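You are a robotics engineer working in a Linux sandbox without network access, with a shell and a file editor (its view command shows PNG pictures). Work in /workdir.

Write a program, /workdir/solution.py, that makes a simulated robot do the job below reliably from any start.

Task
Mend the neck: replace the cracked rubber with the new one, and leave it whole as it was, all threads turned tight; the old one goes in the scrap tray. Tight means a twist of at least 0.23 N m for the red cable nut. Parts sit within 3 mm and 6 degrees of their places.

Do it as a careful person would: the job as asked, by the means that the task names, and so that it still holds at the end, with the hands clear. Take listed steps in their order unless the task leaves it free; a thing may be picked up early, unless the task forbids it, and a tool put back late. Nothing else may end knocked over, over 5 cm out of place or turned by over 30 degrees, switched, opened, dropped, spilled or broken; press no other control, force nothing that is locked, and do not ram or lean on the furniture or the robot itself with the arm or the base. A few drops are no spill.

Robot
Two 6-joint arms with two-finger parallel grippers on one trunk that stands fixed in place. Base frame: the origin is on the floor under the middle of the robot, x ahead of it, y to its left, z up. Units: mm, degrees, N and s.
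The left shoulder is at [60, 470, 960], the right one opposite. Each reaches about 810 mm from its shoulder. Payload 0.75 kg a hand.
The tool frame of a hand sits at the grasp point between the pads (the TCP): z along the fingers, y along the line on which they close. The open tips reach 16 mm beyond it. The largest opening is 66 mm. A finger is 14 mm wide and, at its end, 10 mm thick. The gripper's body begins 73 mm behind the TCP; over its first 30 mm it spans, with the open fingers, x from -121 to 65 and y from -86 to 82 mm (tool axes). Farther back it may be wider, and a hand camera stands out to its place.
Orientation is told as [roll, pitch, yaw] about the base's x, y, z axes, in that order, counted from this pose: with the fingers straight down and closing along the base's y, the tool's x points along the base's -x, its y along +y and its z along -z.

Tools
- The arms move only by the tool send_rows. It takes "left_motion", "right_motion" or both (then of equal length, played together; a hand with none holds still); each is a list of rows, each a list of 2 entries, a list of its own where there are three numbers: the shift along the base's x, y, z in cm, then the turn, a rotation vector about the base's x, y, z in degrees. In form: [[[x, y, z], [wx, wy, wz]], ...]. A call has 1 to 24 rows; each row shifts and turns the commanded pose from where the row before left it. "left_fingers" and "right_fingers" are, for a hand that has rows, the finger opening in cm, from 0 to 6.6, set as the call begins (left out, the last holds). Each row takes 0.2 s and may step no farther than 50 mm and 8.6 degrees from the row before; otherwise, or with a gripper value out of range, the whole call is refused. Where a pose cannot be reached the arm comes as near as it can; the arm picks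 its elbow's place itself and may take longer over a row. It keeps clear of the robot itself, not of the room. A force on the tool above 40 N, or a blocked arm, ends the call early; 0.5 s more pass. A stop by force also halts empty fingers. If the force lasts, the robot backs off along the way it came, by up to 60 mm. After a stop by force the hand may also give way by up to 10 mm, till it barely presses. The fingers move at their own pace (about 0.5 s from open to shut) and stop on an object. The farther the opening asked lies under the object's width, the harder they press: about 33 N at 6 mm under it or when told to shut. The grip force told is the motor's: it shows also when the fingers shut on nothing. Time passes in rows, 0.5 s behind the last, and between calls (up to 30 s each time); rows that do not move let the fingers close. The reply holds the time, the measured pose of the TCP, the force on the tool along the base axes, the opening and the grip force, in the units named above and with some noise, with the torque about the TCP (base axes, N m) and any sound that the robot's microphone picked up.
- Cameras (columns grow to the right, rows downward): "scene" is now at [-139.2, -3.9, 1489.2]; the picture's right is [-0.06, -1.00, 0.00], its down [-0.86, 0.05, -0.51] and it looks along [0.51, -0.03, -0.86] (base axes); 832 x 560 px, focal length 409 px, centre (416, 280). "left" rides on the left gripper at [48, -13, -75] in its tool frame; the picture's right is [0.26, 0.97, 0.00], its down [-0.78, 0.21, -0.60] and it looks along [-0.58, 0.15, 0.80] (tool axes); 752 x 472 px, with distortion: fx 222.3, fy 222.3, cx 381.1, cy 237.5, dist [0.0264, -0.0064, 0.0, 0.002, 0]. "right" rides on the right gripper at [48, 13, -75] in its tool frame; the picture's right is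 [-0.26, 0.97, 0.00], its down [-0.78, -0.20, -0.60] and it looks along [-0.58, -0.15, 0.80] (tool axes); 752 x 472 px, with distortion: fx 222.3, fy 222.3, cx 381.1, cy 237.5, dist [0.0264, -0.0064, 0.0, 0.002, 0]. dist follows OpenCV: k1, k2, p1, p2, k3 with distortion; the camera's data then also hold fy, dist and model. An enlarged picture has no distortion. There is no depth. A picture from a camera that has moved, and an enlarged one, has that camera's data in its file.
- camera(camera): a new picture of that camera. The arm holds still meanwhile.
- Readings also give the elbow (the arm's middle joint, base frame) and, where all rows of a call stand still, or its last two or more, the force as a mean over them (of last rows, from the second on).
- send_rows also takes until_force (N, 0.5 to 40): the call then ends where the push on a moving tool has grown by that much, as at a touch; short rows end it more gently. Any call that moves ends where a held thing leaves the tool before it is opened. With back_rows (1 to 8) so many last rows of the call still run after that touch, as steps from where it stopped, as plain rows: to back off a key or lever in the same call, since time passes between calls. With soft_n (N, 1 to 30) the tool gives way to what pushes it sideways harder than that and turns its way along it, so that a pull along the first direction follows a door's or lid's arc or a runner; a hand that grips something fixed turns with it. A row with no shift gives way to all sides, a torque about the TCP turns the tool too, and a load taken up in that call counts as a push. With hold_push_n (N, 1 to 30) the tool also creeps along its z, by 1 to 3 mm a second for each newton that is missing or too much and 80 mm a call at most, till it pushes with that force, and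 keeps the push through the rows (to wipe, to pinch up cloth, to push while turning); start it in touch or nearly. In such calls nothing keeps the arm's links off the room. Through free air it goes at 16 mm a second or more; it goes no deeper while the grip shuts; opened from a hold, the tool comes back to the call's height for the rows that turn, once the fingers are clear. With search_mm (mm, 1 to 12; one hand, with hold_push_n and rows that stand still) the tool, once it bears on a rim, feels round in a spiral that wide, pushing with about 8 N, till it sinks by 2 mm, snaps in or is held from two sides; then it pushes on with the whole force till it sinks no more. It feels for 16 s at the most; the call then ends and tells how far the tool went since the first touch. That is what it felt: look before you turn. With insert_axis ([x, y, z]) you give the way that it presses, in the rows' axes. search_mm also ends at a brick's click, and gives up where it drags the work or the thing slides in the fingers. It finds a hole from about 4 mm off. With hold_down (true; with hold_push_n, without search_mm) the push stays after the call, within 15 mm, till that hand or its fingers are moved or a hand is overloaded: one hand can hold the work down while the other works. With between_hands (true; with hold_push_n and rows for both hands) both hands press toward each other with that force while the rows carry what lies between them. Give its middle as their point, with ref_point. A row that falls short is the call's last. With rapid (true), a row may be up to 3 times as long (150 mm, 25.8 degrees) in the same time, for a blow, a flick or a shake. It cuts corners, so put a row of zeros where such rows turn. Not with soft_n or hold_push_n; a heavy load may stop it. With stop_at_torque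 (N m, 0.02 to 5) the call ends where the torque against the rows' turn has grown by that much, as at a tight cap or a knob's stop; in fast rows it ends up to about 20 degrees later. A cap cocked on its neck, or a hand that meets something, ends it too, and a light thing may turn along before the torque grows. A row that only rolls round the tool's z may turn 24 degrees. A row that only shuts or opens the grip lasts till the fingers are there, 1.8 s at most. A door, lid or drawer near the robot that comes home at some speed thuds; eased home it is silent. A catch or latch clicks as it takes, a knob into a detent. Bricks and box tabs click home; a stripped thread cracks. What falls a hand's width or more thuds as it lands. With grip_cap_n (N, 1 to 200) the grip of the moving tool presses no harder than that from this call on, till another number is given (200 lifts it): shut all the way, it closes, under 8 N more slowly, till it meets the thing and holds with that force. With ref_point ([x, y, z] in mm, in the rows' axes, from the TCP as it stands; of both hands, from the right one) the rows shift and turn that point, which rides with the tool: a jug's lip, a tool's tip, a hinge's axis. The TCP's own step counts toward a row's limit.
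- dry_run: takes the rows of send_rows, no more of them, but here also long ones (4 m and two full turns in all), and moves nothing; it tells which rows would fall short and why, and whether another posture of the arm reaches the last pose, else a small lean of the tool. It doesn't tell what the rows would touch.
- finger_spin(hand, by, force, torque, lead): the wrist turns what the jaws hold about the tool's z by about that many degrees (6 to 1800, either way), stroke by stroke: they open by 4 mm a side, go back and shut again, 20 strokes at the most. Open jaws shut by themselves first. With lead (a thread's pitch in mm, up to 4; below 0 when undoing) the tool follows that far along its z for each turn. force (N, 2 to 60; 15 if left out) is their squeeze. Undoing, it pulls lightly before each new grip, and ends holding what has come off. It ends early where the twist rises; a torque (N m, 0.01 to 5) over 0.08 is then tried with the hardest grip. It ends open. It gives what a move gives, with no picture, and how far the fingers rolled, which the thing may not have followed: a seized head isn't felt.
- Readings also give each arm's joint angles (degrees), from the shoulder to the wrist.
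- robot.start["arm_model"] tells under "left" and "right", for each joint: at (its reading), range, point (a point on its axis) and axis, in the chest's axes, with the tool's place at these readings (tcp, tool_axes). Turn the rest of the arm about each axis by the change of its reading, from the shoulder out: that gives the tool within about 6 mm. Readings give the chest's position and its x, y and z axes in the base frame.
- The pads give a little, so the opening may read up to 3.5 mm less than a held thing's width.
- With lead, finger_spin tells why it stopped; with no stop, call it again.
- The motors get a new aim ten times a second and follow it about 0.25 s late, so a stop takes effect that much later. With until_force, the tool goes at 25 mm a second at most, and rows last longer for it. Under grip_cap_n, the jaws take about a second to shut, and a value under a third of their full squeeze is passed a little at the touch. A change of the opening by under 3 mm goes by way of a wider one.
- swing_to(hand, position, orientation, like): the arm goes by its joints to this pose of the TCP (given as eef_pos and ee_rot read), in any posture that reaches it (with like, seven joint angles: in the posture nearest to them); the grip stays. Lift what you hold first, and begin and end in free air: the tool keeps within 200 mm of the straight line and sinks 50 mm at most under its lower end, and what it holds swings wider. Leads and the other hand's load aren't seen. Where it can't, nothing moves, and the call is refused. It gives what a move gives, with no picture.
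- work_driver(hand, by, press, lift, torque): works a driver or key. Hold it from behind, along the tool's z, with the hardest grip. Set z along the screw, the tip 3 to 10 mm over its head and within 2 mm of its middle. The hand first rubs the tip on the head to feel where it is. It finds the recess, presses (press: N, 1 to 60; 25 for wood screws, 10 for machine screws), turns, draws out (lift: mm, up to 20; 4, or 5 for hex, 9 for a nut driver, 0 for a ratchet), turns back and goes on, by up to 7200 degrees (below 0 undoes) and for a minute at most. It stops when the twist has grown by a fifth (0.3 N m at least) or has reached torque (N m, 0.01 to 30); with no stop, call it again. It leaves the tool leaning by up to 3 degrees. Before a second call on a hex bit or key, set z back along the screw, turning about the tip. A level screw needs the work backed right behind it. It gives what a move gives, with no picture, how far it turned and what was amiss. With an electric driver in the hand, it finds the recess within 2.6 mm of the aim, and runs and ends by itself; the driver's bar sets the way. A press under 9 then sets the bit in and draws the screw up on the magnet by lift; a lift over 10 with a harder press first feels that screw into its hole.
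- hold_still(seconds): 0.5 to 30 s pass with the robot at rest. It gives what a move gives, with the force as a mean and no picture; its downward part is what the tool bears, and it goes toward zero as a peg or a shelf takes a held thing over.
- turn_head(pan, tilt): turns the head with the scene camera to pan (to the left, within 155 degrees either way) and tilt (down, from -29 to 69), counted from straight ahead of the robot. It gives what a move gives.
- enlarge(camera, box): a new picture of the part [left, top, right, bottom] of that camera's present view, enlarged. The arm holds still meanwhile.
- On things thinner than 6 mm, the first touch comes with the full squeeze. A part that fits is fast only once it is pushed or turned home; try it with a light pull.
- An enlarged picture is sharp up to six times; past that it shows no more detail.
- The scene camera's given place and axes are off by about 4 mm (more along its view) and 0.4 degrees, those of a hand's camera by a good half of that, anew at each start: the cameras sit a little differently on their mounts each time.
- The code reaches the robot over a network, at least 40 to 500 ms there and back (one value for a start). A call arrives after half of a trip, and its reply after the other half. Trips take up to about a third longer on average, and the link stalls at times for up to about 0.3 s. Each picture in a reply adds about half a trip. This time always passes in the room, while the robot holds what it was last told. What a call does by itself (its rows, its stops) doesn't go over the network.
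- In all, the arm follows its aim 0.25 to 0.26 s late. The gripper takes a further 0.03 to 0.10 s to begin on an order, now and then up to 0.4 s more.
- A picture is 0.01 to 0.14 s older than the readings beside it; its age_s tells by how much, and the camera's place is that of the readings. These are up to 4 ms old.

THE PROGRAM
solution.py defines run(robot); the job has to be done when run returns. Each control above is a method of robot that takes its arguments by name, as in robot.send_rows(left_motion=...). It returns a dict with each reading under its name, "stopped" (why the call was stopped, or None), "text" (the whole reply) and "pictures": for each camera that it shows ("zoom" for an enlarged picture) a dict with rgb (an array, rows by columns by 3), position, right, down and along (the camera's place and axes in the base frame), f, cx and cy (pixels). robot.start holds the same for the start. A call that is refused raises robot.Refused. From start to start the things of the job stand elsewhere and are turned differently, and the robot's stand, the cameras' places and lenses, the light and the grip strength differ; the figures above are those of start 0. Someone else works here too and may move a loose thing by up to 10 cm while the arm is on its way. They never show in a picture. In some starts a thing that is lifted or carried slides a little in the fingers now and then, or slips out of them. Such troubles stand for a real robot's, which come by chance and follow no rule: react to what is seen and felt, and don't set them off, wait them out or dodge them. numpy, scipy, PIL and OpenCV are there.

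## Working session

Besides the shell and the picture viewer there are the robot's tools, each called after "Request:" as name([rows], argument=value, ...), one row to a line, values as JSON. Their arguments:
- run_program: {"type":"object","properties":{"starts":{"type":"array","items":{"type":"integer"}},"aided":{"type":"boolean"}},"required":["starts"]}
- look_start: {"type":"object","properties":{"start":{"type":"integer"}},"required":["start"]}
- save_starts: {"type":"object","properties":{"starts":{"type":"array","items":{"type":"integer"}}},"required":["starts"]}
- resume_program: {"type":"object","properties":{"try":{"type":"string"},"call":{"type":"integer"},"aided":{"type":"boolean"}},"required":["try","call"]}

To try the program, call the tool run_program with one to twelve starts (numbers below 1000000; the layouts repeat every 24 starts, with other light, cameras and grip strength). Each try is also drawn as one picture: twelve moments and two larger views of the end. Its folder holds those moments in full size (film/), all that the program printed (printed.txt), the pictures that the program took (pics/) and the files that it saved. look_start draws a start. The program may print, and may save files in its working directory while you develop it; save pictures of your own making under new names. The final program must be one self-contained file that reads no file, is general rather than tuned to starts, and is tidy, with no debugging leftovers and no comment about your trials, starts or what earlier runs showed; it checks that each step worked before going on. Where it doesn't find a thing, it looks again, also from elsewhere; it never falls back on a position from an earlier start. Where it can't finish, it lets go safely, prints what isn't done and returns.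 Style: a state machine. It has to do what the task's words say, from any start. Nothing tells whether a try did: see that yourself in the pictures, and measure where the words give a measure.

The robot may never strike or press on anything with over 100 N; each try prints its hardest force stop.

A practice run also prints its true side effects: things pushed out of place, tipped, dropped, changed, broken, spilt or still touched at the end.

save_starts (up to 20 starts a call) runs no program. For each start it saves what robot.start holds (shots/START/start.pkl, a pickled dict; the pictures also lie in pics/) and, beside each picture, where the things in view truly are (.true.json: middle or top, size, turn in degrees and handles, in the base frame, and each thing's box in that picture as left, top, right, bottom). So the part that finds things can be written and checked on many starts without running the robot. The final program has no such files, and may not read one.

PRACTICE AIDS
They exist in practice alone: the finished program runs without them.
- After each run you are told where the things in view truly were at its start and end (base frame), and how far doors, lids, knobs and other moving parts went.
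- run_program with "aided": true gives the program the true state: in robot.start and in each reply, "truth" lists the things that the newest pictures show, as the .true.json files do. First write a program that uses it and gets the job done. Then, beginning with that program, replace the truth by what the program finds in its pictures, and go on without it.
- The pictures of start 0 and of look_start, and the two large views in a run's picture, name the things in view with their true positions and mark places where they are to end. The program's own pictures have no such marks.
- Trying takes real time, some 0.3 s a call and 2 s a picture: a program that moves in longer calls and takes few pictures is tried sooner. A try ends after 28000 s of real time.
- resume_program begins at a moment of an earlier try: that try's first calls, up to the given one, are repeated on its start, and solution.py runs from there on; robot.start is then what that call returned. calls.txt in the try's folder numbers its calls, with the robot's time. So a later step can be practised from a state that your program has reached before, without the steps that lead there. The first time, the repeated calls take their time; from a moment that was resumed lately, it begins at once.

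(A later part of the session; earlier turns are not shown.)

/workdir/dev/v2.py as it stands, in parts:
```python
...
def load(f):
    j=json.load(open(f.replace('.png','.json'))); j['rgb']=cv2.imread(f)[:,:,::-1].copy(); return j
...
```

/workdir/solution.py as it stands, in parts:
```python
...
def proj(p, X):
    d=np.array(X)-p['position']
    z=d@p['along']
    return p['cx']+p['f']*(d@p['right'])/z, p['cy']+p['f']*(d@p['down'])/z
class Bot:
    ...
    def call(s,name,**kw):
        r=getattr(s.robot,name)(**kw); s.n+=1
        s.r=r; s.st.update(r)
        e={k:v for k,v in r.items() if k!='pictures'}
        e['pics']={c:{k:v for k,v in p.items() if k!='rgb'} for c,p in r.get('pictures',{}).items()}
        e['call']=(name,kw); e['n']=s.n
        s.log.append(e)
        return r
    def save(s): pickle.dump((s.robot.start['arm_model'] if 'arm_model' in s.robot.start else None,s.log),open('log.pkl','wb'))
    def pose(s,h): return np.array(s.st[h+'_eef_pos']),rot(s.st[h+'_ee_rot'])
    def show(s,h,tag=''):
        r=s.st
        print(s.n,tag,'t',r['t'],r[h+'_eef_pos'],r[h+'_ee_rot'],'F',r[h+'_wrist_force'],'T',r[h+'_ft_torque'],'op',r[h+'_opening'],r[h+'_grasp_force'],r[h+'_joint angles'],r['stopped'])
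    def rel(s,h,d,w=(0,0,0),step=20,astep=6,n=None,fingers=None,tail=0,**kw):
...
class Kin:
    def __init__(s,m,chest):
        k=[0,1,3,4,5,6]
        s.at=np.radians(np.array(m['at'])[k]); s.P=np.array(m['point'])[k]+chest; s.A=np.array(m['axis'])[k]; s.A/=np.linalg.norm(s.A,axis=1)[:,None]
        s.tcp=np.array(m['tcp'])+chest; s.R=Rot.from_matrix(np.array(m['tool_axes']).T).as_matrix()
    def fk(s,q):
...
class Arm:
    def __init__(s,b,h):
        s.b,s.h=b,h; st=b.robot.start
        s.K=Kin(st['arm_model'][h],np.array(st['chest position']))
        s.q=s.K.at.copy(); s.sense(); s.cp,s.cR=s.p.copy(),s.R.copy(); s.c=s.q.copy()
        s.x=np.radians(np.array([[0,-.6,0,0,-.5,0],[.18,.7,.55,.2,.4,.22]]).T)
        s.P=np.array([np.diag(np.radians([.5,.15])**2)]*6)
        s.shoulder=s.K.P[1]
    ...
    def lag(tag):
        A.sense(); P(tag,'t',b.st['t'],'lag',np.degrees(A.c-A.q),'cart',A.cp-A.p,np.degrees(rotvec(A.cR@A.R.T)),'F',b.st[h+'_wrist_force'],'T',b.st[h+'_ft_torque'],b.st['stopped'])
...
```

```bash
cd /workdir
mkdir -p src && cat > src/p1.py <<'E'
"""Replace the cracked rubber of the dummy neck and tighten the cable nut again."""
import copy
from collections import namedtuple

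import cv2
import numpy as np
from scipy.spatial.transform import Rotation

# ---------------------------------------------------------------- the things (mm)

UP = np.array([0.0, 0.0, 1.0])
TABLE = 740.0
FIRST_SEAT = 772.0
ROD_TIP = 902.0
ROD_RADIUS = 4.0
PITCH = 1.25

Part = namedtuple('Part', 'name colour radius height chamfer')
RUBBER = Part('rubber', 'black', 24.0, 16.0, 0.75)
CRACKED = Part('cracked rubber', 'brown', 24.0, 16.0, 0.75)
DISC = Part('neck disc', 'metal', 28.5, 9.0, 0.2)
HEAD = Part('head plate', 'blue', 28.5, 12.0, 0.4)
BUSHING = Part('bushing', 'white', 11.0, 14.0, 0.4)
NUT = Part('cable nut', 'red', 14.9, 16.5, 0.5)
NUT_COLLAR = 6.5
WHOLE_NECK = [RUBBER, DISC, RUBBER, DISC, RUBBER, DISC, RUBBER, HEAD, BUSHING, NUT]

COLOURS = dict(mat=(108, 138, 115), plate=(68, 68, 76), label=(200, 195, 190),
               metal=(150, 150, 150), blue=(40, 75, 150), red=(150, 45, 40),
               black=(32, 32, 33), white=(170, 170, 168), brown=(130, 85, 45))

Solid = namedtuple('Solid', 'base axis radius height colour')


def unit(v):
    return v / np.linalg.norm(v, axis=-1, keepdims=True)


def turn(vector):
    return Rotation.from_rotvec(vector).as_matrix()


def turn_vector(matrix):
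    return Rotation.from_matrix(matrix).as_rotvec()


def about_z(degrees):
    return turn(UP * np.radians(degrees))


def solids_of(part, base, axis=UP):
    """The cylinders that make up a part whose underside has its middle at base."""
    low = part.chamfer + (NUT_COLLAR if part is NUT else 0.0)
    solids = [Solid(base + low * axis, axis, part.radius, part.height - part.chamfer - low, part.colour)]
    if part is NUT:
        solids.append(Solid(base, axis, 9.0, NUT_COLLAR, part.colour))
    return solids


def seat(level):
    """Height at which the part of that level rests, counted from the bottom of the neck."""
    return FIRST_SEAT + sum(part.height for part in WHOLE_NECK[:level])


class Fixture:
    """The base plate with its rod, and the parts that are on the rod."""

    def __init__(self, xy, yaw, parts):
        self.origin = np.array([xy[0], xy[1], 0.0])
        self.axes = about_z(yaw)
        self.parts = list(parts)

    def at(self, height):
        return self.origin + height * UP

    def solids(self):
        solids = [Solid(self.at(759.0), UP, 34.1, 0.8, 'metal'), Solid(self.at(760.0), UP, 29.0, 12.0, 'metal')]
        for level, part in enumerate(self.parts):
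            solids += solids_of(part, self.at(seat(level)))
        top = seat(len(self.parts))
        if top < ROD_TIP - 10:
            solids.append(Solid(self.at(top), UP, ROD_RADIUS, ROD_TIP - 4 - top, 'metal'))
        return solids

    def plate_edges(self, eye):
        """Outline of the base plate and of its label."""
        groups = []
        for quarter in range(4):
            out, along = (self.axes @ about_z(90 * quarter)).T[:2]
            near = (eye - self.origin) @ out > 60
            middle = self.at(TABLE) + 59.4 * out if near else self.at(750.1) + 60.2 * out
            groups.append((*segment(middle - 55 * along, middle + 55 * along, out, 30), 'plate'))
        corners = np.array([[-54.7, -32.2, 752], [-43.6, -32.2, 752], [-43.6, 32.2, 752], [-54.7, 32.2, 752]])
        corners = self.origin + corners @ self.axes.T
        for a, b, count in zip(corners, np.roll(corners, -1, 0), (5, 20, 5, 20)):
            groups.append((*segment(a, b, np.cross(unit(b - a), UP), count), 'label'))
        return groups

    def on_plate(self, points):
        return np.abs((points - self.origin) @ self.axes)[:, :2].max(1) < 60

E
cat > src/p2.py <<'E'

# ---------------------------------------------------------------- seeing

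TONE_AXES = unit(np.array([[1.0, 1, 1], [1, -1, 0], [1, 1, -2]])) * [[0.4], [1], [1]]


def tone(rgb):
    """Log brightness and two log hues: a step in these is the same in any light."""
    return np.log(np.asarray(rgb, np.float32) + 25) @ TONE_AXES.T.astype(np.float32)


TONES = {name: tone(rgb) for name, rgb in COLOURS.items()}


class View:
    """A picture without distortion, with its camera's place."""

    def __init__(self, picture):
        self.eye = np.array(picture['position'], float)
        self.axes = Rotation.from_matrix([picture['right'], picture['down'], picture['along']]).as_matrix()
        self.focal = picture['f']
        self.centre = np.array([picture['cx'], picture['cy']]) - 0.5
        self.image = cv2.GaussianBlur(np.asarray(picture['rgb'], np.float32), (0, 0), 0.7)
        self.clear = np.zeros(self.image.shape[:2], np.uint8)
        self.clear[5:-5, 5:-5] = 1

    def placed(self, eye, axes):
        view = copy.copy(self)
        view.eye, view.axes = eye, axes
        return view

    def pixel(self, points):
        local = (np.asarray(points, float) - self.eye) @ self.axes.T
        return self.centre + self.focal * local[..., :2] / np.maximum(local[..., 2:], 1.0)

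    def ray(self, pixels):
        slope = (np.asarray(pixels, float) - self.centre) / self.focal
        return unit(np.concatenate([slope, np.ones_like(slope[..., :1])], -1) @ self.axes)

    def at_height(self, pixels, height):
        ray = self.ray(pixels)
        return self.eye + ray * (height - self.eye[2]) / ray[..., 2:]

    def colours(self, pixels):
        grid = pixels.astype(np.float32).reshape(len(pixels), -1, 2)
        found = cv2.remap(self.image, grid, None, cv2.INTER_LINEAR, borderMode=cv2.BORDER_REPLICATE)
        return found.reshape(*pixels.shape[:-1], 3)

    def shows(self, pixels):
        size = np.array(self.clear.shape[::-1]) - 1
        index = np.clip(np.rint(pixels), 0, size).astype(int)
        return self.clear[index[..., 1], index[..., 0]] > 0

    def hide(self, corners):
        """Leave the outline of a convex body out of all that is measured."""
        hull = cv2.convexHull(np.rint(self.pixel(corners)).astype(np.int32))
        cv2.fillConvexPoly(self.clear, hull, 0)
        cv2.polylines(self.clear, [hull], True, 0, 10)


def segment(a, b, outward, count):
    """Points on a straight edge, with its direction and the way out of the body."""
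    share = (np.arange(count)[:, None] + 0.5) / count
    return a + share * (b - a), np.tile(unit(b - a), (count, 1)), np.tile(outward, (count, 1))


def silhouette(eye, solid, count=72):
    """Points on a cylinder's outline as seen from eye, with directions as in segment."""
    offset = eye - solid.base
    toward = unit(offset - (offset @ solid.axis) * solid.axis + 1e-9)
    across = np.cross(solid.axis, toward)
    distance = offset @ toward
    angle = (np.arange(count)[:, None] + 0.5) * 2 * np.pi / count
    outward = np.cos(angle) * toward + np.sin(angle) * across
    far = distance * np.cos(angle) <= solid.radius
    pieces = [(solid.base + solid.radius * outward + far * solid.height * solid.axis,
               np.cross(solid.axis, outward), outward)]
    if distance > 1.1 * solid.radius:
        graze = np.arccos(solid.radius / distance)
        for side in (1, -1):
            out = np.cos(graze) * toward + side * np.sin(graze) * across
            foot = solid.base + solid.radius * out
            pieces.append(segment(foot, foot + solid.height * solid.axis, out, max(2, int(solid.height / 2.5))))
    return [np.vstack(column) for column in zip(*pieces)]


def ray_depth(eye, rays, solid):
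    """How far each ray goes till it meets the cylinder."""
    offset = eye - solid.base
    level, climb = offset @ solid.axis, rays @ solid.axis + 1e-12
    offset, flat = offset - level * solid.axis, rays - climb[:, None] * solid.axis
    a, b = (flat * flat).sum(1) + 1e-12, flat @ offset
    spread = b * b - a * (offset @ offset - solid.radius ** 2)
    root = np.sqrt(np.maximum(spread, 0))
    caps = np.sort([-level / climb, (solid.height - level) / climb], 0)
    enter, leave = np.maximum((-b - root) / a, caps[0]), np.minimum((-b + root) / a, caps[1])
    return np.where((spread > 0) & (leave > enter) & (enter > 0), enter, np.inf)


Edges = namedtuple('Edges', 'points pixels normals steps')


def edges_of(view, groups, solids=(), fixture=None):
    """The visible points of some outlines, and the step in tone that each should show."""
    points, along, outward = (np.vstack([group[k] for group in groups]) for k in range(3))
    inside = np.concatenate([[group[3]] * len(group[0]) for group in groups])
    pixels = view.pixel(points)
    tangent = unit(view.pixel(points + 0.1 * along) - pixels + 1e-12)
    normals = tangent[:, ::-1] * [-1, 1]
    normals *= np.sign(((view.pixel(points + 0.1 * outward) - pixels) * normals).sum(1))[:, None]
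    distance = np.linalg.norm(points - view.eye, axis=1)
    names = np.array([solid.colour for solid in solids] + ['plate', 'mat'])
    keep, beyond = view.shows(pixels), []
    for offset in (1.0, 3.5):
        rays = view.ray(pixels + offset * normals)
        plate = np.full(len(rays), np.inf)
        if fixture:
            reach = (TABLE + 10 - view.eye[2]) / rays[:, 2]
            plate = np.where(fixture.on_plate(view.eye + reach[:, None] * rays) & (reach > 0), reach, plate)
        depths = np.array([ray_depth(view.eye, rays, s) for s in solids] + [plate, np.full(len(rays), 1e4)])
        keep &= depths.min(0) > distance - 3
        beyond.append(names[depths.argmin(0)])
    keep &= (beyond[0] == beyond[1]) & (beyond[0] != inside)
    steps = np.array([TONES[b] - TONES[a] for a, b in zip(inside[keep], beyond[0][keep])]).reshape(-1, 3)
    return Edges(points[keep], pixels[keep], normals[keep], steps)


def find_edges(view, edges, reach):
    """Seek each expected edge along its normal; gives the pixels found and how well they match."""
    pace = 0.5 if reach < 8 else 1.0
    half = int(2 / pace)
    offsets = pace * np.arange(-int(reach / pace) - half - 2, int(reach / pace) + half + 3)
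    lines = edges.pixels[:, None] + offsets[:, None] * edges.normals[:, None]
    sideways = (edges.normals[:, ::-1] * [-1.5, 1.5])[:, None]
    profile = sum(view.colours(lines + k * sideways) for k in (-1, 0, 1)) / 3
    tones = tone(profile)
    step = tones[:, 2 * half:] - tones[:, :-2 * half]
    size = (step * unit(edges.steps)[:, None]).sum(2)
    alike = np.clip(size / (np.linalg.norm(step, axis=2) + 1e-6), 0, 1) ** 2
    alike *= np.clip(2 * size / np.linalg.norm(edges.steps, axis=1)[:, None], 0, 1)
    slope = np.linalg.norm(profile[:, 2:] - profile[:, :-2], axis=2)[:, half - 1:-half + 1] / (2 * pace)
    before, here, after = slope[:, :-2], slope[:, 1:-1], slope[:, 2:]
    match = ((here >= after) & (here > before)) * alike[:, 1:-1] * np.minimum(here / 5, 1)
    offsets = offsets[half + 1:-half - 1]
    best = np.arange(len(match)), (match * np.exp(-0.72 * (offsets / reach) ** 2)).argmax(1)
    bend = np.minimum(before[best] - 2 * here[best] + after[best], -1e-6)
    shift = offsets[best[1]] + pace * np.clip(0.5 * (before[best] - after[best]) / bend, -1, 1)
    return edges.pixels + shift[:, None] * edges.normals, np.where(match[best] > 0.2, match[best], 0)


def register(view, outline, pivot, frame, spread, reaches):
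    """Move the camera about pivot till the outline lies on the picture's edges.

    spread tells how far it may be off, in mm and degrees along and about the axes of frame.
    Gives the view as moved and the share of the outline that is confirmed.
    """
    both = np.kron(np.eye(2), frame)
    prior = both @ np.diag(np.r_[spread[:3], np.radians(spread[3:])] ** -2.0) @ both.T
    change, moved, share = np.zeros(6), view, 0.0
    for reach in reaches:
        edges = outline(moved)
        if len(edges.points) < 15:
            return moved, 0.0
        found, match = find_edges(moved, edges, reach)
        scale = max(reach / 3, 0.7)
        for _ in range(3):
            miss = ((moved.pixel(edges.points) - found) * edges.normals).sum(1)
            local = (edges.points - moved.eye) @ moved.axes.T
            slant = -(edges.normals * local[:, :2]).sum(1) / local[:, 2]
            pull = np.c_[edges.normals, slant] * moved.focal / local[:, 2:] @ moved.axes
            jacobian = -np.c_[pull, np.cross(edges.points - pivot - change[:3], pull)]
            weight = match / (1 + (miss / scale) ** 2) ** 2 / scale ** 2
            change -= np.linalg.solve(jacobian.T @ (jacobian * weight[:, None]) + prior,
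                                      jacobian.T @ (weight * miss) + prior @ change)
            swing = turn(change[3:])
            moved = view.placed(pivot + change[:3] + swing @ (view.eye - pivot), view.axes @ swing.T)
        share = float(np.mean((match > 0) & (np.abs(miss) < 1.2)))
    return moved, share


def fixture_outline(fixture, others=()):
    solids = fixture.solids()

    def outline(view):
        groups = fixture.plate_edges(view.eye) + [(*silhouette(view.eye, s), s.colour) for s in solids]
        return edges_of(view, groups, solids + list(others), fixture)
    return outline


def fit_part(view, part, base, frame, spread, reaches, fixture, others=()):
    """Where a part truly is that should be at base, with its axis along the z of frame."""
    solids = solids_of(part, base, frame[:, 2])
    scene = solids + fixture.solids() + list(others)

    def outline(moved):
        return edges_of(moved, [(*silhouette(moved.eye, s), s.colour) for s in solids], scene, fixture)
    moved, share = register(view, outline, base + part.height / 2 * frame[:, 2], frame, spread, reaches)
    swing = view.axes.T @ moved.axes
    return view.eye + swing @ (base - moved.eye), swing @ frame[:, 2], share

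E
cat > src/p3.py <<'E'

# ---------------------------------------------------------------- the arms

TIP = 15.4
FULL_OPENING = 66.0
STRAIGHT_DOWN = np.diag([-1.0, 1.0, -1.0])
JOINTS = [0, 1, 3, 4, 5, 6]
STILL = [[0, 0, 0], [0, 0, 0]]

Pose = namedtuple('Pose', 'point axes')


def between(a, b, share):
    return Pose(a.point + share * (b.point - a.point), turn(share * turn_vector(b.axes @ a.axes.T)) @ a.axes)


def gap(a, b):
    """The shift and the turn, in mm and degrees, that lead from pose a to pose b."""
    return b.point - a.point, np.degrees(turn_vector(b.axes @ a.axes.T))


def finger_corners(opening, side, z):
    """A finger's section at z in the tool frame: pad front, pad back, outer back, outer front."""
    back, inner = TIP - z, opening / 2
    outer = inner + 1.66 + 0.447 * back
    x0, x1 = -1.7 - 0.111 * back, 8.4 + 0.197 * back
    return np.array([[x0, side * inner, z], [x1, side * inner, z], [x1, side * outer, z], [x0, side * outer, z]])


class Chain:
    """The kinematics of one arm."""

    def __init__(self, model, chest, chest_axes):
        self.zero = np.radians(model['at'])[JOINTS]
        self.limits = np.radians(model['range'])[JOINTS]
        self.points = chest + np.array(model['point'])[JOINTS] @ chest_axes
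        self.axes = unit(np.array(model['axis'])[JOINTS] @ chest_axes)
        tool = Rotation.from_matrix((np.array(model['tool_axes']) @ chest_axes).T).as_matrix()
        self.tool = Pose(chest + np.array(model['tcp']) @ chest_axes, tool)
        self.shoulder, elbow, wrist = self.points[[1, 2, 4]]
        self.span = np.linalg.norm(elbow - self.shoulder) + np.linalg.norm(wrist - elbow)
        self.hand = np.linalg.norm(self.tool.point - wrist)

    def forward(self, angles):
        swing, shift, points, axes = np.eye(3), np.zeros(3), [], []
        for point, axis, joint in zip(self.points, self.axes, turn(self.axes * (angles - self.zero)[:, None])):
            points.append(swing @ point + shift)
            axes.append(swing @ axis)
            shift, swing = shift + swing @ (point - joint @ point), swing @ joint
        tip = swing @ self.tool.point + shift
        return Pose(tip, swing @ self.tool.axes), np.c_[np.cross(axes, tip - np.array(points)), axes].T

    def inverse(self, pose, angles):
        for _ in range(25):
            now, jacobian = self.forward(angles)
            step = np.linalg.solve(jacobian, np.r_[pose.point - now.point, turn_vector(pose.axes @ now.axes.T)])
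            angles = angles + step * 0.3 / max(np.abs(step).max(), 0.3)
            if np.abs(step).max() < 1e-4:
                break
        return angles

    def spare_reach(self, pose):
        return self.span - np.linalg.norm(pose.point - self.hand * pose.axes[:, 2] - self.shoulder)


class Arm:
    """One arm. Poses given to it and taken from it are true ones, as its camera has found them.

    Its joints sag and stick, so every aim leads the joint by an amount that is learnt on the way.
    """

    def __init__(self, robot, side):
        start = robot.start
        self.robot, self.side = robot, side
        self.chain = Chain(start['arm_model'][side], np.array(start['chest position']), np.array(start['chest axes']))
        self.shift, self.swing = np.zeros(3), np.eye(3)
        self.lead = np.radians([0, -0.9, -0.45, 0.05, -0.15, 0, 0.15, 0.8, 0.35, 0.1, 0.2, 0.18])
        self.doubt = np.diag(np.radians([0.1, 0.3, 0.3, 0.1, 0.2, 0.1, 0.05, 0.15, 0.1, 0.05, 0.07, 0.07]) ** 2)
        self.sense(start)
        self.aim = None
        camera = View(start['pictures'][side])
        self.listed_mount = Pose((camera.eye - self.read.point) @ self.read.axes, camera.axes @ self.read.axes)
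        self.mount = self.listed_mount

    def sense(self, reply):
        def reading(name):
            return np.array(reply[f'{self.side}_{name}'], float)
        axes = Rotation.from_euler('xyz', reading('ee_rot'), degrees=True).as_matrix() @ STRAIGHT_DOWN
        self.read = Pose(reading('eef_pos'), axes)
        self.opening, self.torque = float(reading('opening')), reading('ft_torque')
        angles = np.radians(reading('joint angles'))[JOINTS]
        pose, jacobian = self.chain.forward(angles)
        weight = np.r_[[1 / 0.1] * 3, [1 / np.radians(0.05)] * 3]
        miss = np.r_[self.read.point - pose.point, turn_vector(axes @ pose.axes.T)] * weight
        system = np.r_[jacobian * weight[:, None], np.eye(6) / np.radians(0.04)]
        self.angles = angles + np.linalg.lstsq(system, np.r_[miss, np.zeros(6)], rcond=None)[0]

    @property
    def pose(self):
        return Pose(self.read.point + self.shift, self.swing @ self.read.axes)

    def as_read(self, pose):
        return Pose(pose.point - self.shift, self.swing.T @ pose.axes)

    def spare_reach(self, pose):
        return self.chain.spare_reach(self.as_read(pose))

    def facing(self, point, lean, yaw=0.0):
        """Tool axes that lean away from the shoulder, with the pads upright."""
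        away = point - self.chain.shoulder
        return about_z(np.degrees(np.arctan2(away[1], away[0])) + yaw) @ turn([0, -np.radians(lean), 0]) @ STRAIGHT_DOWN

    def anchor(self):
        """Make the robot's commanded pose known, where the arm stands."""
        angles = self.angles + self.lead[:6]
        self.aim = self.chain.forward(angles)[0]
        euler = Rotation.from_matrix(self.aim.axes @ STRAIGHT_DOWN).as_euler('xyz', degrees=True)
        self.sense(self.robot.swing_to(hand=self.side, position=self.aim.point.tolist(), orientation=euler.tolist(),
                                       like=np.insert(np.degrees(angles), 2, 0).tolist()))

    def send(self, aims, rapid=False, **options):
        """Run the commanded pose through aims; tells whether all of it was run."""
        if self.aim is None:
            self.anchor()
        limit = 2.9 if rapid else 0.97
        poses = [self.aim]
        for aim in aims:
            shift, twist = gap(poses[-1], aim)
            count = int(max(np.linalg.norm(shift) / 50, np.linalg.norm(twist) / 8.6) / limit) + 1
            poses += [between(poses[-1], aim, (k + 1) / count) for k in range(count)]
        for first in range(0, len(poses) - 1, 24):
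            batch = poses[first:first + 25]
            rows = [[(shift / 10).tolist(), twist.tolist()] for shift, twist in map(gap, batch, batch[1:])]
            reply = self.robot.send_rows(**{f'{self.side}_motion': rows}, rapid=rapid, **options)
            self.sense(reply)
            self.aim = batch[-1]
            if reply['stopped']:
                print(f'{self.side} arm: {reply["stopped"]}')
                self.anchor()
                return False
        return True

    def follow(self, path, free=True, **options):
        """Take the tool through a list of poses. Only a free move tells about sag and friction."""
        start = angles = turned_at = self.angles
        least = np.radians([0.03, 0.04, 0.05, 0.08, 0.08, 0.1])
        signs, aims = np.zeros(6), []
        for pose in path:
            angles = self.chain.inverse(self.as_read(pose), angles)
            moves = np.abs(angles - turned_at) > least
            signs = np.where(moves, np.sign(angles - turned_at), signs)
            turned_at = np.where(moves, angles, turned_at)
            aims.append(angles + self.lead[:6] + signs * self.lead[6:])
        poses = [self.chain.forward(aim)[0] for aim in aims + [angles + self.lead[:6]]]
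        done = self.send(poses[:-1] + [poses[-2]] * 2 + poses[-1:], **options)
        travel = np.degrees(np.abs(self.angles - start)[:5].max())
        self.doubt += np.diag(np.radians([0.01, 0.03, 0.03, 0.01, 0.02, 0.01] + [0.005] * 6) ** 2) * (1 + travel)
        if done and free and signs.any():
            self.learn(aims[-1] - self.angles, signs)
        return done

    def learn(self, lag, signs):
        """Kalman update of each joint's sag and dead band from how far it fell short."""
        moved = signs != 0
        model = np.c_[np.eye(6), np.diag(signs)][moved]
        scatter = np.linalg.inv(self.chain.forward(self.angles)[1])[moved] * np.r_[[0.7] * 3, [np.radians(0.05)] * 3]
        noise = scatter @ scatter.T + np.eye(moved.sum()) * np.radians(0.06) ** 2
        gain = self.doubt @ model.T @ np.linalg.inv(model @ self.doubt @ model.T + noise)
        self.lead += gain @ np.clip(lag[moved] - model @ self.lead, -0.03, 0.03)
        self.doubt -= gain @ model @ self.doubt

    def move(self, goal, speed=130.0, free=True, **options):
        """Go straight to a pose, easing in and out."""
        start = self.pose
        shift, twist = gap(start, goal)
        rows = int(max(np.linalg.norm(shift) / (0.2 * speed), np.linalg.norm(twist) / 5.5) * 1.3) + 1
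        shares = np.linspace(0, 1, rows + 1)[1:]
        shares = shares - 0.3 * np.sin(2 * np.pi * shares) / np.pi
        return self.follow([between(start, goal, share) for share in shares], free, **options)

    def settle(self, goal, within=1.0, speed=130.0):
        """Go to a pose and correct till the tool is that near to it; twice as much is let pass in height."""
        for _ in range(6):
            self.move(goal, speed)
            shift, twist = gap(self.pose, goal)
            if np.linalg.norm(shift * [1, 1, 0.5]) < within and np.linalg.norm(twist) < 1.0:
                return True
        return False

    def fingers(self, opening, squeeze=200, rows=1):
        self.sense(self.robot.send_rows(**{f'{self.side}_motion': [STILL] * rows, f'{self.side}_fingers': opening / 10},
                                        grip_cap_n=squeeze))

    def picture(self, box):
        """An enlarged picture of the hand's camera, with the pose that the motors read at that moment."""
        view = View(self.robot.enlarge(camera=self.side, box=box)['pictures']['zoom'])
        axes = view.axes.T @ self.listed_mount.axes
        self.read = Pose(view.eye - axes @ self.listed_mount.point, axes)
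        return view

    def look(self, box=(140, 0, 620, 300)):
        """A view from the hand in the true frame, with the fingers left out."""
        view = self.picture(list(box)).placed(*self.mount)
        for side in (1, -1):
            view.hide(np.r_[finger_corners(self.opening, side, TIP), finger_corners(self.opening, side, -45)])
        pose = self.pose
        return view.placed(pose.point + pose.axes @ view.eye, view.axes @ pose.axes.T)

    def calibrate(self):
        """Find how the camera sits on the hand, from the outline of the open fingers."""
        groups = []
        for side in (1, -1):
            tip, root = finger_corners(self.opening, side, TIP), finger_corners(self.opening, side, -4.0)
            groups += [(*segment(tip[0], tip[1], np.array([0, -side, 1.0]), 14), 'black'),
                       (*segment(tip[0], root[0], np.array([-1.0, -side, 0]), 12), 'black'),
                       (*segment(tip[2], root[2], np.array([1.0, side, 1]), 20), 'black')]
        view = self.picture([250, 100, 510, 263]).placed(*self.listed_mount)
        moved, share = register(view, lambda v: edges_of(v, groups), view.eye, np.eye(3),
                                [2.5, 2.5, 2.5, 0.3, 0.3, 0.3], (32, 24, 16, 10, 5, 3, 2))
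        print('calibrate', self.side, moved.eye, view.eye, share)
        if share > 0.5:
            self.mount = Pose(moved.eye, moved.axes)
        return share > 0.5

    def adopt(self, view):
        """Take the camera's place in a view that was fitted to the fixture as the truth."""
        axes = view.axes.T @ self.mount.axes
        self.swing = axes @ self.read.axes.T
        self.shift = view.eye - axes @ self.mount.point - self.read.point

E
cat > dev/hook.py <<'E'


# ---- dev hook
import sys, pickle, time, traceback
class _Spy:
    def __init__(s, robot):
        s._r = robot; s.start = robot.start; s.Refused = robot.Refused; s.log = []; s.last = dict(robot.start); s.npic = 0
        s.log.append(s._strip(robot.start, ('start', {})))
    def _strip(s, r, call):
        e = {k: v for k, v in r.items() if k != 'pictures'}
        e['pics'] = {c: {k: v for k, v in p.items() if k != 'rgb'} for c, p in r.get('pictures', {}).items()}
        e['call'] = call; return e
    def __getattr__(s, name):
        f = getattr(s._r, name)
        def call(**kw):
            r = f(**kw); s.last.update(r); s.log.append(s._strip(r, (name, kw))); return r
        return call
_run = run
SPY = None
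class _Out:
    def __init__(s): s.f = open('log.txt', 'w'); s.nl = True
    def write(s, t):
        if s.nl and t.strip(): s.f.write('%d t%.0f ' % (len(SPY.log) - 1, SPY.last['t']))
        s.nl = t.endswith('\n'); s.f.write(t); s.f.flush()
    def flush(s): pass
_reg = register; _nreg = [0]
def register(view, outline, pivot, frame, spread, reaches):
    moved, share = _reg(view, outline, pivot, frame, spread, reaches)
    im = np.clip(view.image, 0, 255).astype(np.uint8)[:, :, ::-1].copy()
    e = outline(moved)
    if len(e.points):
        f, m = find_edges(moved, e, 2)
        for p, q, w in zip(e.pixels, f, m):
            cv2.circle(im, (int(p[0] * 16), int(p[1] * 16)), 16, (0, 255, 0) if w > 0 and np.linalg.norm(p - q) < 1.2 else (255, 0, 255), -1, cv2.LINE_AA, 4)
    cv2.putText(im, '%.2f' % share, (5, 460), 0, 0.7, (0, 255, 255), 2)
    _nreg[0] += 1
    cv2.imwrite('fit_%04d_%03d.jpg' % (len(SPY.log) - 1, _nreg[0]), im)
    return moved, share
def run(robot):
    global SPY
    np.set_printoptions(precision=1, suppress=True, linewidth=220)
    SPY = _Spy(robot); out = sys.stdout; sys.stdout = _Out()
    try:
        _run(SPY)
    except Exception:
        traceback.print_exc(file=sys.stdout); print('CRASH', file=out)
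    finally:
        sys.stdout = out; pickle.dump(SPY.log, open('log.pkl', 'wb'))
        print(''.join(open('log.txt').readlines()[-2:])[-300:])
E
cat > dev/x1.py <<'E'

def truth(name):
    return [t for t in SPY.last['truth'] if t['name'] == name]

def fit_fixture(arm, fx, first=False, others=()):
    view = arm.look()
    sp = [10, 10, 10, 3, 3, 3] if first else [3, 3, 3, 1, 1, 1]
    moved, share = register(view, fixture_outline(fx, others), arm.pose.point, np.eye(3), sp, (30, 24, 18, 12, 8, 5, 3, 2) if first else (12, 8, 5, 3, 2))
    old = arm.shift.copy(); arm.adopt(moved)
    print('fixture', round(share, 2), 'shift', arm.shift, 'swing', np.degrees(turn_vector(arm.swing)), 'change', arm.shift - old)
    return moved

_move = Arm.move
def move(self, goal, speed=130.0, free=True, **o):
    d = goal.point - self.pose.point
    r = _move(self, goal, speed, free, **o)
    s, t = gap(goal, self.pose)
    print('  move', d, 'err', s, t, 'F', SPY.last[self.side + '_wrist_force'], 'op', self.opening)
    return r
Arm.move = move

def state(arm, tag):
    aim = arm.chain.inverse(arm.aim, arm.angles)
    print(tag, 'p', arm.pose.point, 'roll %.1f lag %.2f' % (np.degrees(arm.angles[5]), np.degrees(aim[5] - arm.angles[5])), 'F', SPY.last[arm.side + '_wrist_force'], 'T', SPY.last[arm.side + '_ft_torque'], 'op', arm.opening, SPY.last[arm.side + '_grasp_force'])

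def setup(robot):
    N = np.array(truth('blue head plate')[0]['centre'])
    side = 'left' if N[1] > 0 else 'right'
    arms = {s: Arm(robot, s) for s in ('left', 'right')}
    arm = arms[side]; other = arms['right' if side == 'left' else 'left']
    other.anchor(); arm.anchor()
    p = np.array([250, -400 if side == 'left' else 400, 1080.])
    other.move(Pose(p, other.facing(p, 0)))
    return arm, other, Fixture(N, 0, WHOLE_NECK[:4] + [CRACKED] + WHOLE_NECK[5:])

def nut_pose(arm, fx, z, roll, lean=0.0, off=1.5):
    axes = arm.facing(fx.origin, lean) @ about_z(roll)
    return Pose(fx.at(z) - axes @ [off, 0, 0], axes)

def roll(arm, fx, z0, z1, a, b, step, lean=0.0, **o):
    n = int(abs(b - a) / step - 1e-6) + 1
    return arm.follow([nut_pose(arm, fx, z0 + (z1 - z0) * k / n, a + (b - a) * k / n, lean) for k in range(1, n + 1)], **o)

def run(robot):
    arm, other, fx = setup(robot)
    hover = Pose(fx.at(975), arm.facing(fx.origin, 12))
    arm.move(Pose(fx.at(1020), hover.axes)); arm.move(hover)
    arm.calibrate()
    fit_fixture(arm, fx, True)
    arm.settle(Pose(fx.at(935), arm.facing(fx.origin, 6)), 2)
    fit_fixture(arm, fx)
    z = 897.0
    arm.fingers(46)
    arm.settle(nut_pose(arm, fx, z, 0), 1, 50)
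    fit_fixture(arm, fx)
    arm.settle(nut_pose(arm, fx, z, 0), 1, 50)
    roll(arm, fx, z, z, 0, 90, 22, rapid=True); state(arm, 'rolled')
    arm.settle(nut_pose(arm, fx, z, 90), 1, 50)
    arm.fingers(0); state(arm, 'grip')
    arm.look(); print(truth('red cable nut'))
    a = 90
    for k in range(16):
        d = 1 if k < 8 else 4
        arm.send([Pose(arm.aim.point, arm.aim.axes @ about_z(-d))] * 2); a -= d; state(arm, 'undo %d' % a)
    arm.look(); print(truth('red cable nut'))
    for k in range(14):
        z1 = z + PITCH * (a + 90) / 360
        roll(arm, fx, z, z1, a, -90, 8, free=False); z = z1; state(arm, 'stroke %d' % k)
        if k >= 10:
            arm.move(nut_pose(arm, fx, z + 12, -90), 40, free=False); state(arm, 'pull')
            if arm.pose.point[2] > z + 8: break
            arm.move(nut_pose(arm, fx, z, -90), 40, free=False)
        arm.fingers(42); state(arm, 'open')
        roll(arm, fx, z, z, -90, 90, 22, rapid=True); a = 90; state(arm, 'back')
        if k % 3 == 0: arm.look(); print([(t['centre'], t.get('yaw')) for t in truth('red cable nut')])
        arm.fingers(0)
    arm.look(); print(truth('red cable nut'))
    print(np.degrees(arm.lead).round(2).tolist())
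E
cat > mk.sh <<'E'
#!/bin/bash
# ./mk.sh final | ./mk.sh [extra files]
cd /workdir
if [ "$1" = final ]; then cat src/p*.py > solution.py; else cat src/p*.py "$@" dev/hook.py > solution.py; fi
python3 -m py_compile solution.py
E
chmod +x mk.sh && ./mk.sh dev/x1.py && python3 -c "
import pickle;s=pickle.load(open('shots/0/start.pkl','rb'));print(s.keys(), s['pictures'].keys()); import json; print(json.load(open('shots/0/pics/000_scene.true.json'))[:1] if isinstance(json.load(open('shots/0/pics/000_scene.true.json')),list) else str(json.load(open('shots/0/pics/000_scene.true.json')))[:500])"
```

```text
dict_keys(['stopped', 'text', 't', 'left_eef_pos', 'left_ee_rot', 'left_wrist_force', 'left_ft_torque', 'left_opening', 'left_grasp_force', 'left_joint angles', 'left_elbow', 'right_eef_pos', 'right_ee_rot', 'right_wrist_force', 'right_ft_torque', 'right_opening', 'right_grasp_force', 'right_joint angles', 'right_elbow', 'chest position', 'chest axes', 'head pan, tilt', 'pictures', 'arm_model']) dict_keys(['scene', 'right', 'left'])
{'time_s': 0.0, 'things': [{'name': 'rubber', 'centre': [435.0, 123.0, 780.0], 'size': [48.0, 48.0, 16.0], 'yaw': -90.0, 'tilt': 0, 'foot_top_z': [772.0, 788.0], 'box': [333, 222, 354, 231]}, {'name': 'neck disc', 'centre': [435.0, 123.0, 792.0], 'size': [57.0, 57.0, 9.0], 'yaw': -90.0, 'tilt': 0, 'foot_top_z': [788.0, 797.0], 'box': [328, 210, 355, 228]}, {'name': 'rubber', 'centre': [435.0, 123.0, 805.0], 'size': [48.0, 48.0, 16.0], 'yaw': -90.0, 'tilt': 0, 'foot_top_z': [797.0, 813.0], 'box':
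```

Request:
run_program(starts=[0], aided=true)

```text
start 0: the program ran to its end; ended at 229 s after 109 calls; force stops 0; side effects: neck nut is still touched; picture: runs/010_start0/film.png
truly, at the start (base frame, mm): rubber middle [435.0, 123.0, 780.0], turned -90.0 degrees; neck disc middle [435.0, 123.0, 792.0], turned -90.0 degrees; rubber middle [435.0, 123.0, 805.0], turned -90.0 degrees; neck disc middle [435.0, 123.0, 817.0], turned -90.0 degrees; rubber middle [555.0, 186.0, 748.0], turned 151.0 degrees; neck disc middle [435.0, 123.0, 842.0], turned -90.0 degrees; rubber middle [435.0, 123.0, 855.0], turned -90.0 degrees; blue head plate middle [435.0, 123.0, 869.0], turned -90.0 degrees; cable bushing middle [435.0, 123.0, 882.0], turned -90.0 degrees; red cable nut middle [435.0, 123.0, 897.0], turned -90.0 degrees; cracked rubber middle [435.0, 123.0, 830.0], turned -90.0 degrees; neck scrap top [475.0, -22.0, 744.0], turned -90.0 degrees; load cell middle [469.0, 423.0, 758.0], turned -90.0 degrees; brown mailer right inner wall middle [329.0, 440.0, 741.0], turned to -0.0 degrees (shut 90.0, open 0.0); brown mailer right wall top middle [329.0, 467.0, 741.0], turned to -0.0 degrees (shut 90.0, open 0.0); scrap tray middle [475.0, -22.0, 752.0], turned -90.0 degrees
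truly, at the end (base frame, mm): rubber middle [435.0, 123.0, 780.0], turned -90.0 degrees; neck disc middle [435.0, 123.0, 792.0], turned -90.0 degrees; rubber middle [435.0, 123.0, 805.0], turned -90.0 degrees; neck disc middle [435.0, 123.0, 817.0], turned -90.0 degrees; rubber middle [555.0, 186.0, 748.0], turned 151.0 degrees; neck disc middle [435.0, 123.0, 842.0], turned -90.0 degrees; rubber middle [435.0, 123.0, 855.0], turned -90.0 degrees; blue head plate middle [435.0, 123.0, 869.0], turned -90.0 degrees; cable bushing middle [435.0, 123.0, 882.0], turned -89.0 degrees; red cable nut middle [436.0, 124.0, 916.0], turned 82.0 degrees; cracked rubber middle [435.0, 123.0, 830.0], turned -90.0 degrees; neck scrap top [475.0, -22.0, 744.0], turned -90.0 degrees; scrap tray middle [475.0, -22.0, 752.0], turned -90.0 degrees; leaflet middle [755.0, 135.0, 873.0], turned -85.0 degrees; load cell middle [469.0, 423.0, 758.0], turned -90.0 degrees; brown mailer right inner wall middle [329.0, 440.0, 741.0], turned to -0.0 degrees (shut 90.0, open 0.0)
truly, parts that move: brown mailer right inner wall turns from 90 (shut) to 0 (open) degrees: -0 at the start, -0 to -0 on the way, -0 at the end; brown mailer right wall top turns from 90 (shut) to 0 (open) degrees: -0 at the start, -0 to -0 on the way, -0 at the end; brown mailer right outer wall turns from 90 (shut) to 0 (open) degrees: -0 at the start, -0 to -0 on the way, -0 at the end
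109 t228 [{'name': 'red cable nut', 'centre': [436.0, 124.0, 916.0], 'size': [30.0, 30.0, 17.0], 'yaw': 82.0, 'tilt': 0, 'foot_top_z': [907.0, 925.0]}]
109 t228 [0.03, -1.5, -0.79, 0.02, 0.63, 0.39, 0.11, 0.91, 0.37, 0.12, 0.12, 0.04]
```

```bash
cd /workdir && cat runs/010_start0/log.txt | cut -c1-190; ls runs/010_start0
```

```text
3 t7   move [ -33.8 -348.9   -9.4] err [-2.7 -1.3  3.1] [ 0.4 -1.  -0.1] F [-0.3, -0.8, 0.2] op 66.1
4 t11   move [  91.  -114.6  -37.4] err [-0.4  1.3 -0.5] [ 0.1  0.1 -0. ] F [-2.9, 3.3, -1.1] op 66.0
5 t13   move [  0.4  -1.3 -44.5] err [-0.5 -0.4 -1.7] [ 0.1  0.1 -0. ] F [0.3, 0.6, -1.7] op 66.0
6 t13 calibrate left [ 47.9 -10.7 -75.5] [ 46.3 -11.9 -73.9] 0.717391304347826
7 t13 fixture 0.93 shift [ 0.5 -0.4  0.5] swing [-0.4  0.6  1.5] change [ 0.5 -0.4  0.5]
8 t16   move [  0.5  -0.5 -38.6] err [0.4 0.4 1.3] [-0.1 -0.1 -0.1] F [-3.4, 2.9, -1.1] op 66.0
9 t16 fixture 0.95 shift [ 0.4 -0.5  0.3] swing [-0.3  0.5  1.5] change [-0.1 -0.1 -0.1]
11 t20   move [  0.7  -1.1 -39.3] err [-0.1 -1.9 -0.8] [-0.  -0.   0.1] F [-0.1, 0.4, 0.1] op 45.9
12 t22   move [0.1 1.9 0.8] err [ 1.9 -0.8 -0.7] [-0.2 -0.2  0.1] F [1.1, -1.3, 0.1] op 45.9
13 t23   move [-1.9  0.8  0.7] err [ 0.5 -0.9 -1.6] [-0.1 -0.1  0.2] F [3.8, -3.7, 0.6] op 45.9
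14 t25   move [-0.5  0.9  1.6] err [ 0.  -0.4 -1.6] [0.  0.1 0.2] F [2.9, -3.1, 0.1] op 45.9
15 t25 fixture 0.94 shift [ 0.2 -0.5  0. ] swing [-0.1  0.4  1.5] change [-0.3 -0.  -0.3]
16 t27   move [ 0.5 -0.9  1.9] err [ 0.3 -1.1 -0.1] [-0.2 -0.4  0.1] F [2.2, -1.4, -0.1] op 45.9
17 t29   move [-0.3  1.1  0.1] err [-0.7 -0.1 -0.3] [0.1 0.  0. ] F [0.4, -0.1, -1.2] op 45.9
18 t31 rolled p [433.9 122.7 897.7] roll -91.3 lag 0.08 F [-1.9, 2.0, -1.2] T [-0.03, -0.1, 0.0] op 45.9 0.1
19 t33   move [ 0.1 -0.8 -0.7] err [ 0.3  0.7 -0.6] [ 0.1  0.1 -0.2] F [0.7, 0.4, -0.4] op 45.9
20 t34 grip p [435.  122.  896.6] roll -91.3 lag 0.08 F [2.4, -1.3, 0.4] T [0.02, -0.04, -0.01] op 28.4 32.8
21 t34 [{'name': 'red cable nut', 'centre': [435.0, 123.0, 897.0], 'size': [30.0, 30.0, 17.0], 'yaw': -90.0, 'tilt': 0, 'foot_top_z': [888.0, 905.0]}]
22 t36 undo 89 p [435.  122.  896.6] roll -91.2 lag 0.98 F [2.7, -1.8, 0.1] T [0.07, 0.03, -0.14] op 28.4 33.1
23 t37 undo 88 p [435.  122.  896.6] roll -90.0 lag 0.78 F [2.9, -1.5, 0.7] T [0.03, 0.07, -0.12] op 28.4 32.9
24 t39 undo 87 p [435.  122.  896.6] roll -89.3 lag 1.08 F [2.5, -2.3, -0.4] T [0.07, 0.05, -0.14] op 28.4 33.0
25 t40 undo 86 p [435.  122.  896.6] roll -88.1 lag 0.88 F [2.6, -1.2, -0.2] T [0.04, 0.05, -0.14] op 28.4 33.1
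26 t41 undo 85 p [435.  122.  896.6] roll -87.3 lag 1.08 F [2.1, -1.4, -0.1] T [0.05, 0.04, -0.16] op 28.4 32.9
27 t42 undo 84 p [435.  122.  896.6] roll -86.1 lag 0.88 F [2.4, -0.3, -0.2] T [0.06, 0.02, -0.14] op 28.4 33.0
28 t44 undo 83 p [435.  122.  896.6] roll -85.3 lag 1.08 F [2.4, -0.2, -0.2] T [0.05, -0.07, -0.14] op 28.4 32.9
29 t45 undo 82 p [435.  122.  896.6] roll -83.8 lag 0.58 F [3.3, -1.9, -0.6] T [-0.03, 0.01, -0.1] op 28.4 32.9
30 t46 undo 78 p [435.  122.  896.6] roll -80.1 lag 0.88 F [0.3, 0.0, 0.0] T [-0.02, -0.03, -0.11] op 28.4 33.7
31 t47 undo 74 p [435.  122.  896.6] roll -76.1 lag 0.88 F [0.2, 0.6, -0.3] T [-0.03, -0.08, -0.06] op 28.4 32.8
32 t48 undo 70 p [435.  122.  896.6] roll -71.9 lag 0.68 F [2.7, -1.1, 0.7] T [0.01, 0.05, -0.13] op 28.4 33.0
33 t50 undo 66 p [435.  122.  896.7] roll -67.9 lag 0.67 F [2.2, -0.5, -0.6] T [0.0, 0.05, -0.09] op 28.4 32.7
34 t51 undo 62 p [435.  122.  896.7] roll -63.8 lag 0.61 F [2.3, -1.7, -0.9] T [0.04, 0.03, -0.12] op 28.4 32.6
35 t52 undo 58 p [435.  122.  896.7] roll -59.7 lag 0.47 F [1.9, -2.3, 0.0] T [0.05, 0.09, -0.1] op 28.4 33.1
36 t53 undo 54 p [435.  122.  896.7] roll -56.0 lag 0.78 F [3.8, -3.0, 0.5] T [0.07, 0.16, -0.12] op 28.4 33.1
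37 t55 undo 50 p [435.  122.  896.7] roll -51.8 lag 0.58 F [2.5, -1.3, 0.0] T [0.03, 0.21, -0.08] op 28.4 32.7
38 t55 [{'name': 'red cable nut', 'centre': [435.0, 123.0, 897.0], 'size': [30.0, 30.0, 17.0], 'yaw': -51.0, 'tilt': 0, 'foot_top_z': [889.0, 906.0]}]
39 t60 stroke 0 p [435.  121.7 897.3] roll 88.5 lag -0.05 F [-0.3, -1.0, -0.5] T [-0.16, -0.12, 0.0] op 28.4 33.2
40 t61 open p [434.7 122.8 898.7] roll 88.5 lag -0.06 F [-2.3, 1.4, -0.4] T [-0.12, -0.08, 0.0] op 42.4 0.0
41 t65 back p [434.5 122.2 897. ] roll -91.4 lag 0.23 F [-1.3, 1.2, -1.9] T [0.0, -0.09, 0.0] op 42.4 0.0
42 t65 [([435.0, 123.0, 898.0], 90.0)]
45 t73 stroke 1 p [435.1 121.8 897.9] roll 88.3 lag 0.17 F [1.6, -1.4, 1.9] T [0.1, 0.25, -0.04] op 28.4 33.3
46 t74 open p [435.8 122.4 898. ] roll 88.3 lag 0.14 F [-1.4, 1.1, -1.3] T [-0.03, -0.09, 0.0] op 42.7 0.2
47 t78 back p [433.7 121.7 897.3] roll -91.2 lag 0.02 F [-0.6, 0.9, -0.7] T [-0.04, -0.1, -0.03] op 42.7 0.0
50 t86 stroke 2 p [435.9 122.6 898.2] roll 88.1 lag 0.35 F [-0.3, -0.3, 0.1] T [0.0, -0.11, -0.02] op 28.5 33.2
51 t88 open p [436.5 123.2 898.1] roll 88.2 lag 0.28 F [-1.0, 1.2, -1.1] T [-0.01, -0.08, -0.05] op 42.5 0.0
52 t91 back p [434.5 122.2 898.2] roll -91.6 lag 0.44 F [-1.2, -0.2, -0.5] T [-0.03, 0.01, -0.02] op 42.5 0.0
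55 t99 stroke 3 p [435.3 121.9 898.8] roll 87.9 lag 0.64 F [-1.2, 2.2, 0.9] T [-0.02, -0.06, 0.03] op 28.2 32.5
56 t101 open p [435.8 122.4 898.9] roll 87.9 lag 0.63 F [-1.5, 1.6, -0.3] T [-0.08, -0.06, -0.05] op 42.5 0.0
57 t104 back p [434.6 123.1 897.3] roll -91.7 lag 0.59 F [-1.3, 0.5, -1.0] T [-0.04, -0.09, -0.01] op 42.5 0.0
58 t104 [([435.0, 123.0, 899.0], -92.0)]
61 t113 stroke 4 p [434.8 121.3 898.3] roll 88.0 lag 0.57 F [2.9, -2.6, -0.2] T [0.14, 0.15, -0.03] op 28.1 33.2
62 t115 open p [435.  121.1 898.2] roll 88.0 lag 0.57 F [1.5, -2.0, 1.0] T [0.08, 0.05, 0.01] op 42.4 0.1
63 t118 back p [434.5 123.  897.9] roll -91.3 lag 0.25 F [-1.8, 1.4, -1.6] T [-0.06, -0.09, 0.04] op 42.4 0.1
66 t126 stroke 5 p [434.9 121.6 898.6] roll 87.9 lag 0.69 F [0.6, -1.2, -0.2] T [0.19, 0.17, -0.04] op 28.5 33.3
67 t128 open p [435.6 121.8 898.4] roll 88.2 lag 0.42 F [1.8, -1.1, 0.0] T [0.03, 0.06, -0.01] op 42.3 0.1
68 t131 back p [434.1 122.3 899. ] roll -91.4 lag 0.38 F [-0.6, 1.0, -1.7] T [-0.05, -0.07, -0.03] op 42.3 0.1
71 t139 stroke 6 p [435.3 122.  899.7] roll 88.1 lag 0.51 F [-1.0, 0.4, 0.1] T [0.07, -0.02, 0.0] op 28.3 32.9
72 t141 open p [435.5 122.9 900. ] roll 88.1 lag 0.52 F [-1.6, 2.1, -1.5] T [-0.06, -0.11, -0.05] op 42.2 0.1
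73 t144 back p [435.4 121.3 899.8] roll -91.3 lag 0.30 F [1.3, -0.4, -1.2] T [-0.04, -0.09, 0.01] op 42.2 0.0
74 t144 [([435.0, 123.0, 901.0], 84.0)]
77 t153 stroke 7 p [435.5 122.  900.6] roll 87.9 lag 0.75 F [1.6, -2.6, 0.5] T [0.2, 0.25, 0.01] op 28.3 32.5
78 t154 open p [435.5 123.1 900.9] roll 88.0 lag 0.64 F [-2.4, 1.5, -1.6] T [-0.05, -0.07, -0.01] op 42.5 0.0
79 t157 back p [434.5 123.  900.1] roll -91.5 lag 0.53 F [-1.2, 1.2, -0.7] T [-0.05, -0.09, 0.0] op 42.5 0.0
82 t165 stroke 8 p [435.  121.4 900.6] roll 87.8 lag 0.85 F [2.0, -1.7, 0.6] T [0.2, 0.24, 0.02] op 28.1 32.6
83 t167 open p [436.1 122.4 900.6] roll 88.0 lag 0.69 F [1.8, -0.5, 0.8] T [0.02, 0.09, 0.0] op 42.4 0.1
84 t170 back p [434.1 122.3 900.8] roll -91.5 lag 0.54 F [-1.6, 0.5, -0.5] T [-0.02, -0.09, -0.02] op 42.4 0.0
87 t178 stroke 9 p [435.5 122.  901.4] roll 88.1 lag 0.61 F [3.0, -3.0, 1.2] T [0.19, 0.23, 0.02] op 28.5 33.4
88 t180 open p [435.6 121.9 901.4] roll 88.1 lag 0.61 F [2.3, -1.3, 1.0] T [0.1, 0.04, 0.01] op 42.5 0.1
89 t183 back p [434.1 122.6 901.4] roll -91.4 lag 0.50 F [-1.3, 0.8, -0.9] T [0.0, -0.09, 0.0] op 42.5 0.0
90 t183 [([435.0, 123.0, 903.0], -98.0)]
93 t192 stroke 10 p [435.1 121.6 902. ] roll 88.0 lag 0.72 F [3.6, -4.0, 2.0] T [0.29, 0.36, 0.0] op 28.3 33.3
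94 t194   move [ 1.   2.5 13.7] err [-1.3 -2.2 -9.8] [ 0.   0.1 -0.6] F [3.4, -4.1, -15.1] op 28.3
94 t194 pull p [434.8 121.9 905.9] roll 88.0 lag 0.71 F [3.4, -4.1, -15.1] T [-0.01, 0.08, -0.04] op 28.3 32.9
95 t195   move [ 1.3  2.2 -2.2] err [-1.  -2.3  1.8] [-0.5 -0.4 -0.6] F [-0.8, -0.9, -1.2] op 28.3
96 t197 open p [436.2 122.9 905.5] roll 88.2 lag 0.55 F [-0.1, -0.8, -0.1] T [-0.04, -0.02, 0.01] op 42.4 0.1
97 t200 back p [433.7 123.2 901.9] roll -91.4 lag 0.49 F [-1.9, 2.6, -0.6] T [-0.02, -0.1, -0.02] op 42.4 0.1
100 t209 stroke 11 p [435.  121.6 902.7] roll 87.9 lag 0.86 F [3.2, -4.4, -1.4] T [0.2, 0.23, -0.02] op 28.3 32.9
101 t211   move [ 1.1  2.5 13.6] err [-0.9 -2.4 -8.8] [ 0.1  0.2 -0.8] F [4.3, -5.5, -7.1] op 28.3
101 t211 pull p [435.2 121.7 907.5] roll 87.9 lag 0.85 F [4.3, -5.5, -7.1] T [0.14, -0.04, -0.04] op 28.3 33.2
102 t213   move [ 0.9  2.4 -3.2] err [-0.7 -2.4  2.9] [-0.3 -0.3 -0.8] F [0.7, -0.6, 3.7] op 28.3
103 t215 open p [435.4 121.6 907.2] roll 87.9 lag 0.89 F [1.8, -1.5, 0.6] T [0.08, 0.06, 0.03] op 42.5 0.1
104 t218 back p [434.5 121.6 902.7] roll -91.7 lag 0.84 F [1.1, -1.0, 0.1] T [0.07, 0.02, 0.0] op 42.5 0.0
107 t226 stroke 12 p [435.8 122.3 903.6] roll 88.0 lag 0.85 F [3.4, -3.3, 0.7] T [0.01, 0.09, -0.01] op 28.3 32.9
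108 t228   move [ 0.3  1.8 13.3] err [ 0.8 -0.6 -2.6] [ 0.1  0.  -0.1] F [1.0, -0.6, -1.1] op 28.3
108 t228 pull p [436.9 123.5 914.3] roll 88.3 lag 0.51 F [1.0, -0.6, -1.1] T [-0.08, -0.01, 0.0] op 28.3 32.8
109 t228 [{'name': 'red cable nut', 'centre': [436.0, 124.0, 916.0], 'size': [30.0, 30.0, 17.0], 'yaw': 82.0, 'tilt': 0, 'foot_top_z': [907.0, 925.0]}]
109 t228 [0.03, -1.5, -0.79, 0.02, 0.63, 0.39, 0.11, 0.91, 0.37, 0.12, 0.12, 0.04]
calls.txt
film
film.png
fit_0006_001.jpg
fit_0007_002.jpg
fit_0009_003.jpg
fit_0015_004.jpg
log.pkl
log.txt
pics
printed.txt
solution.py
```

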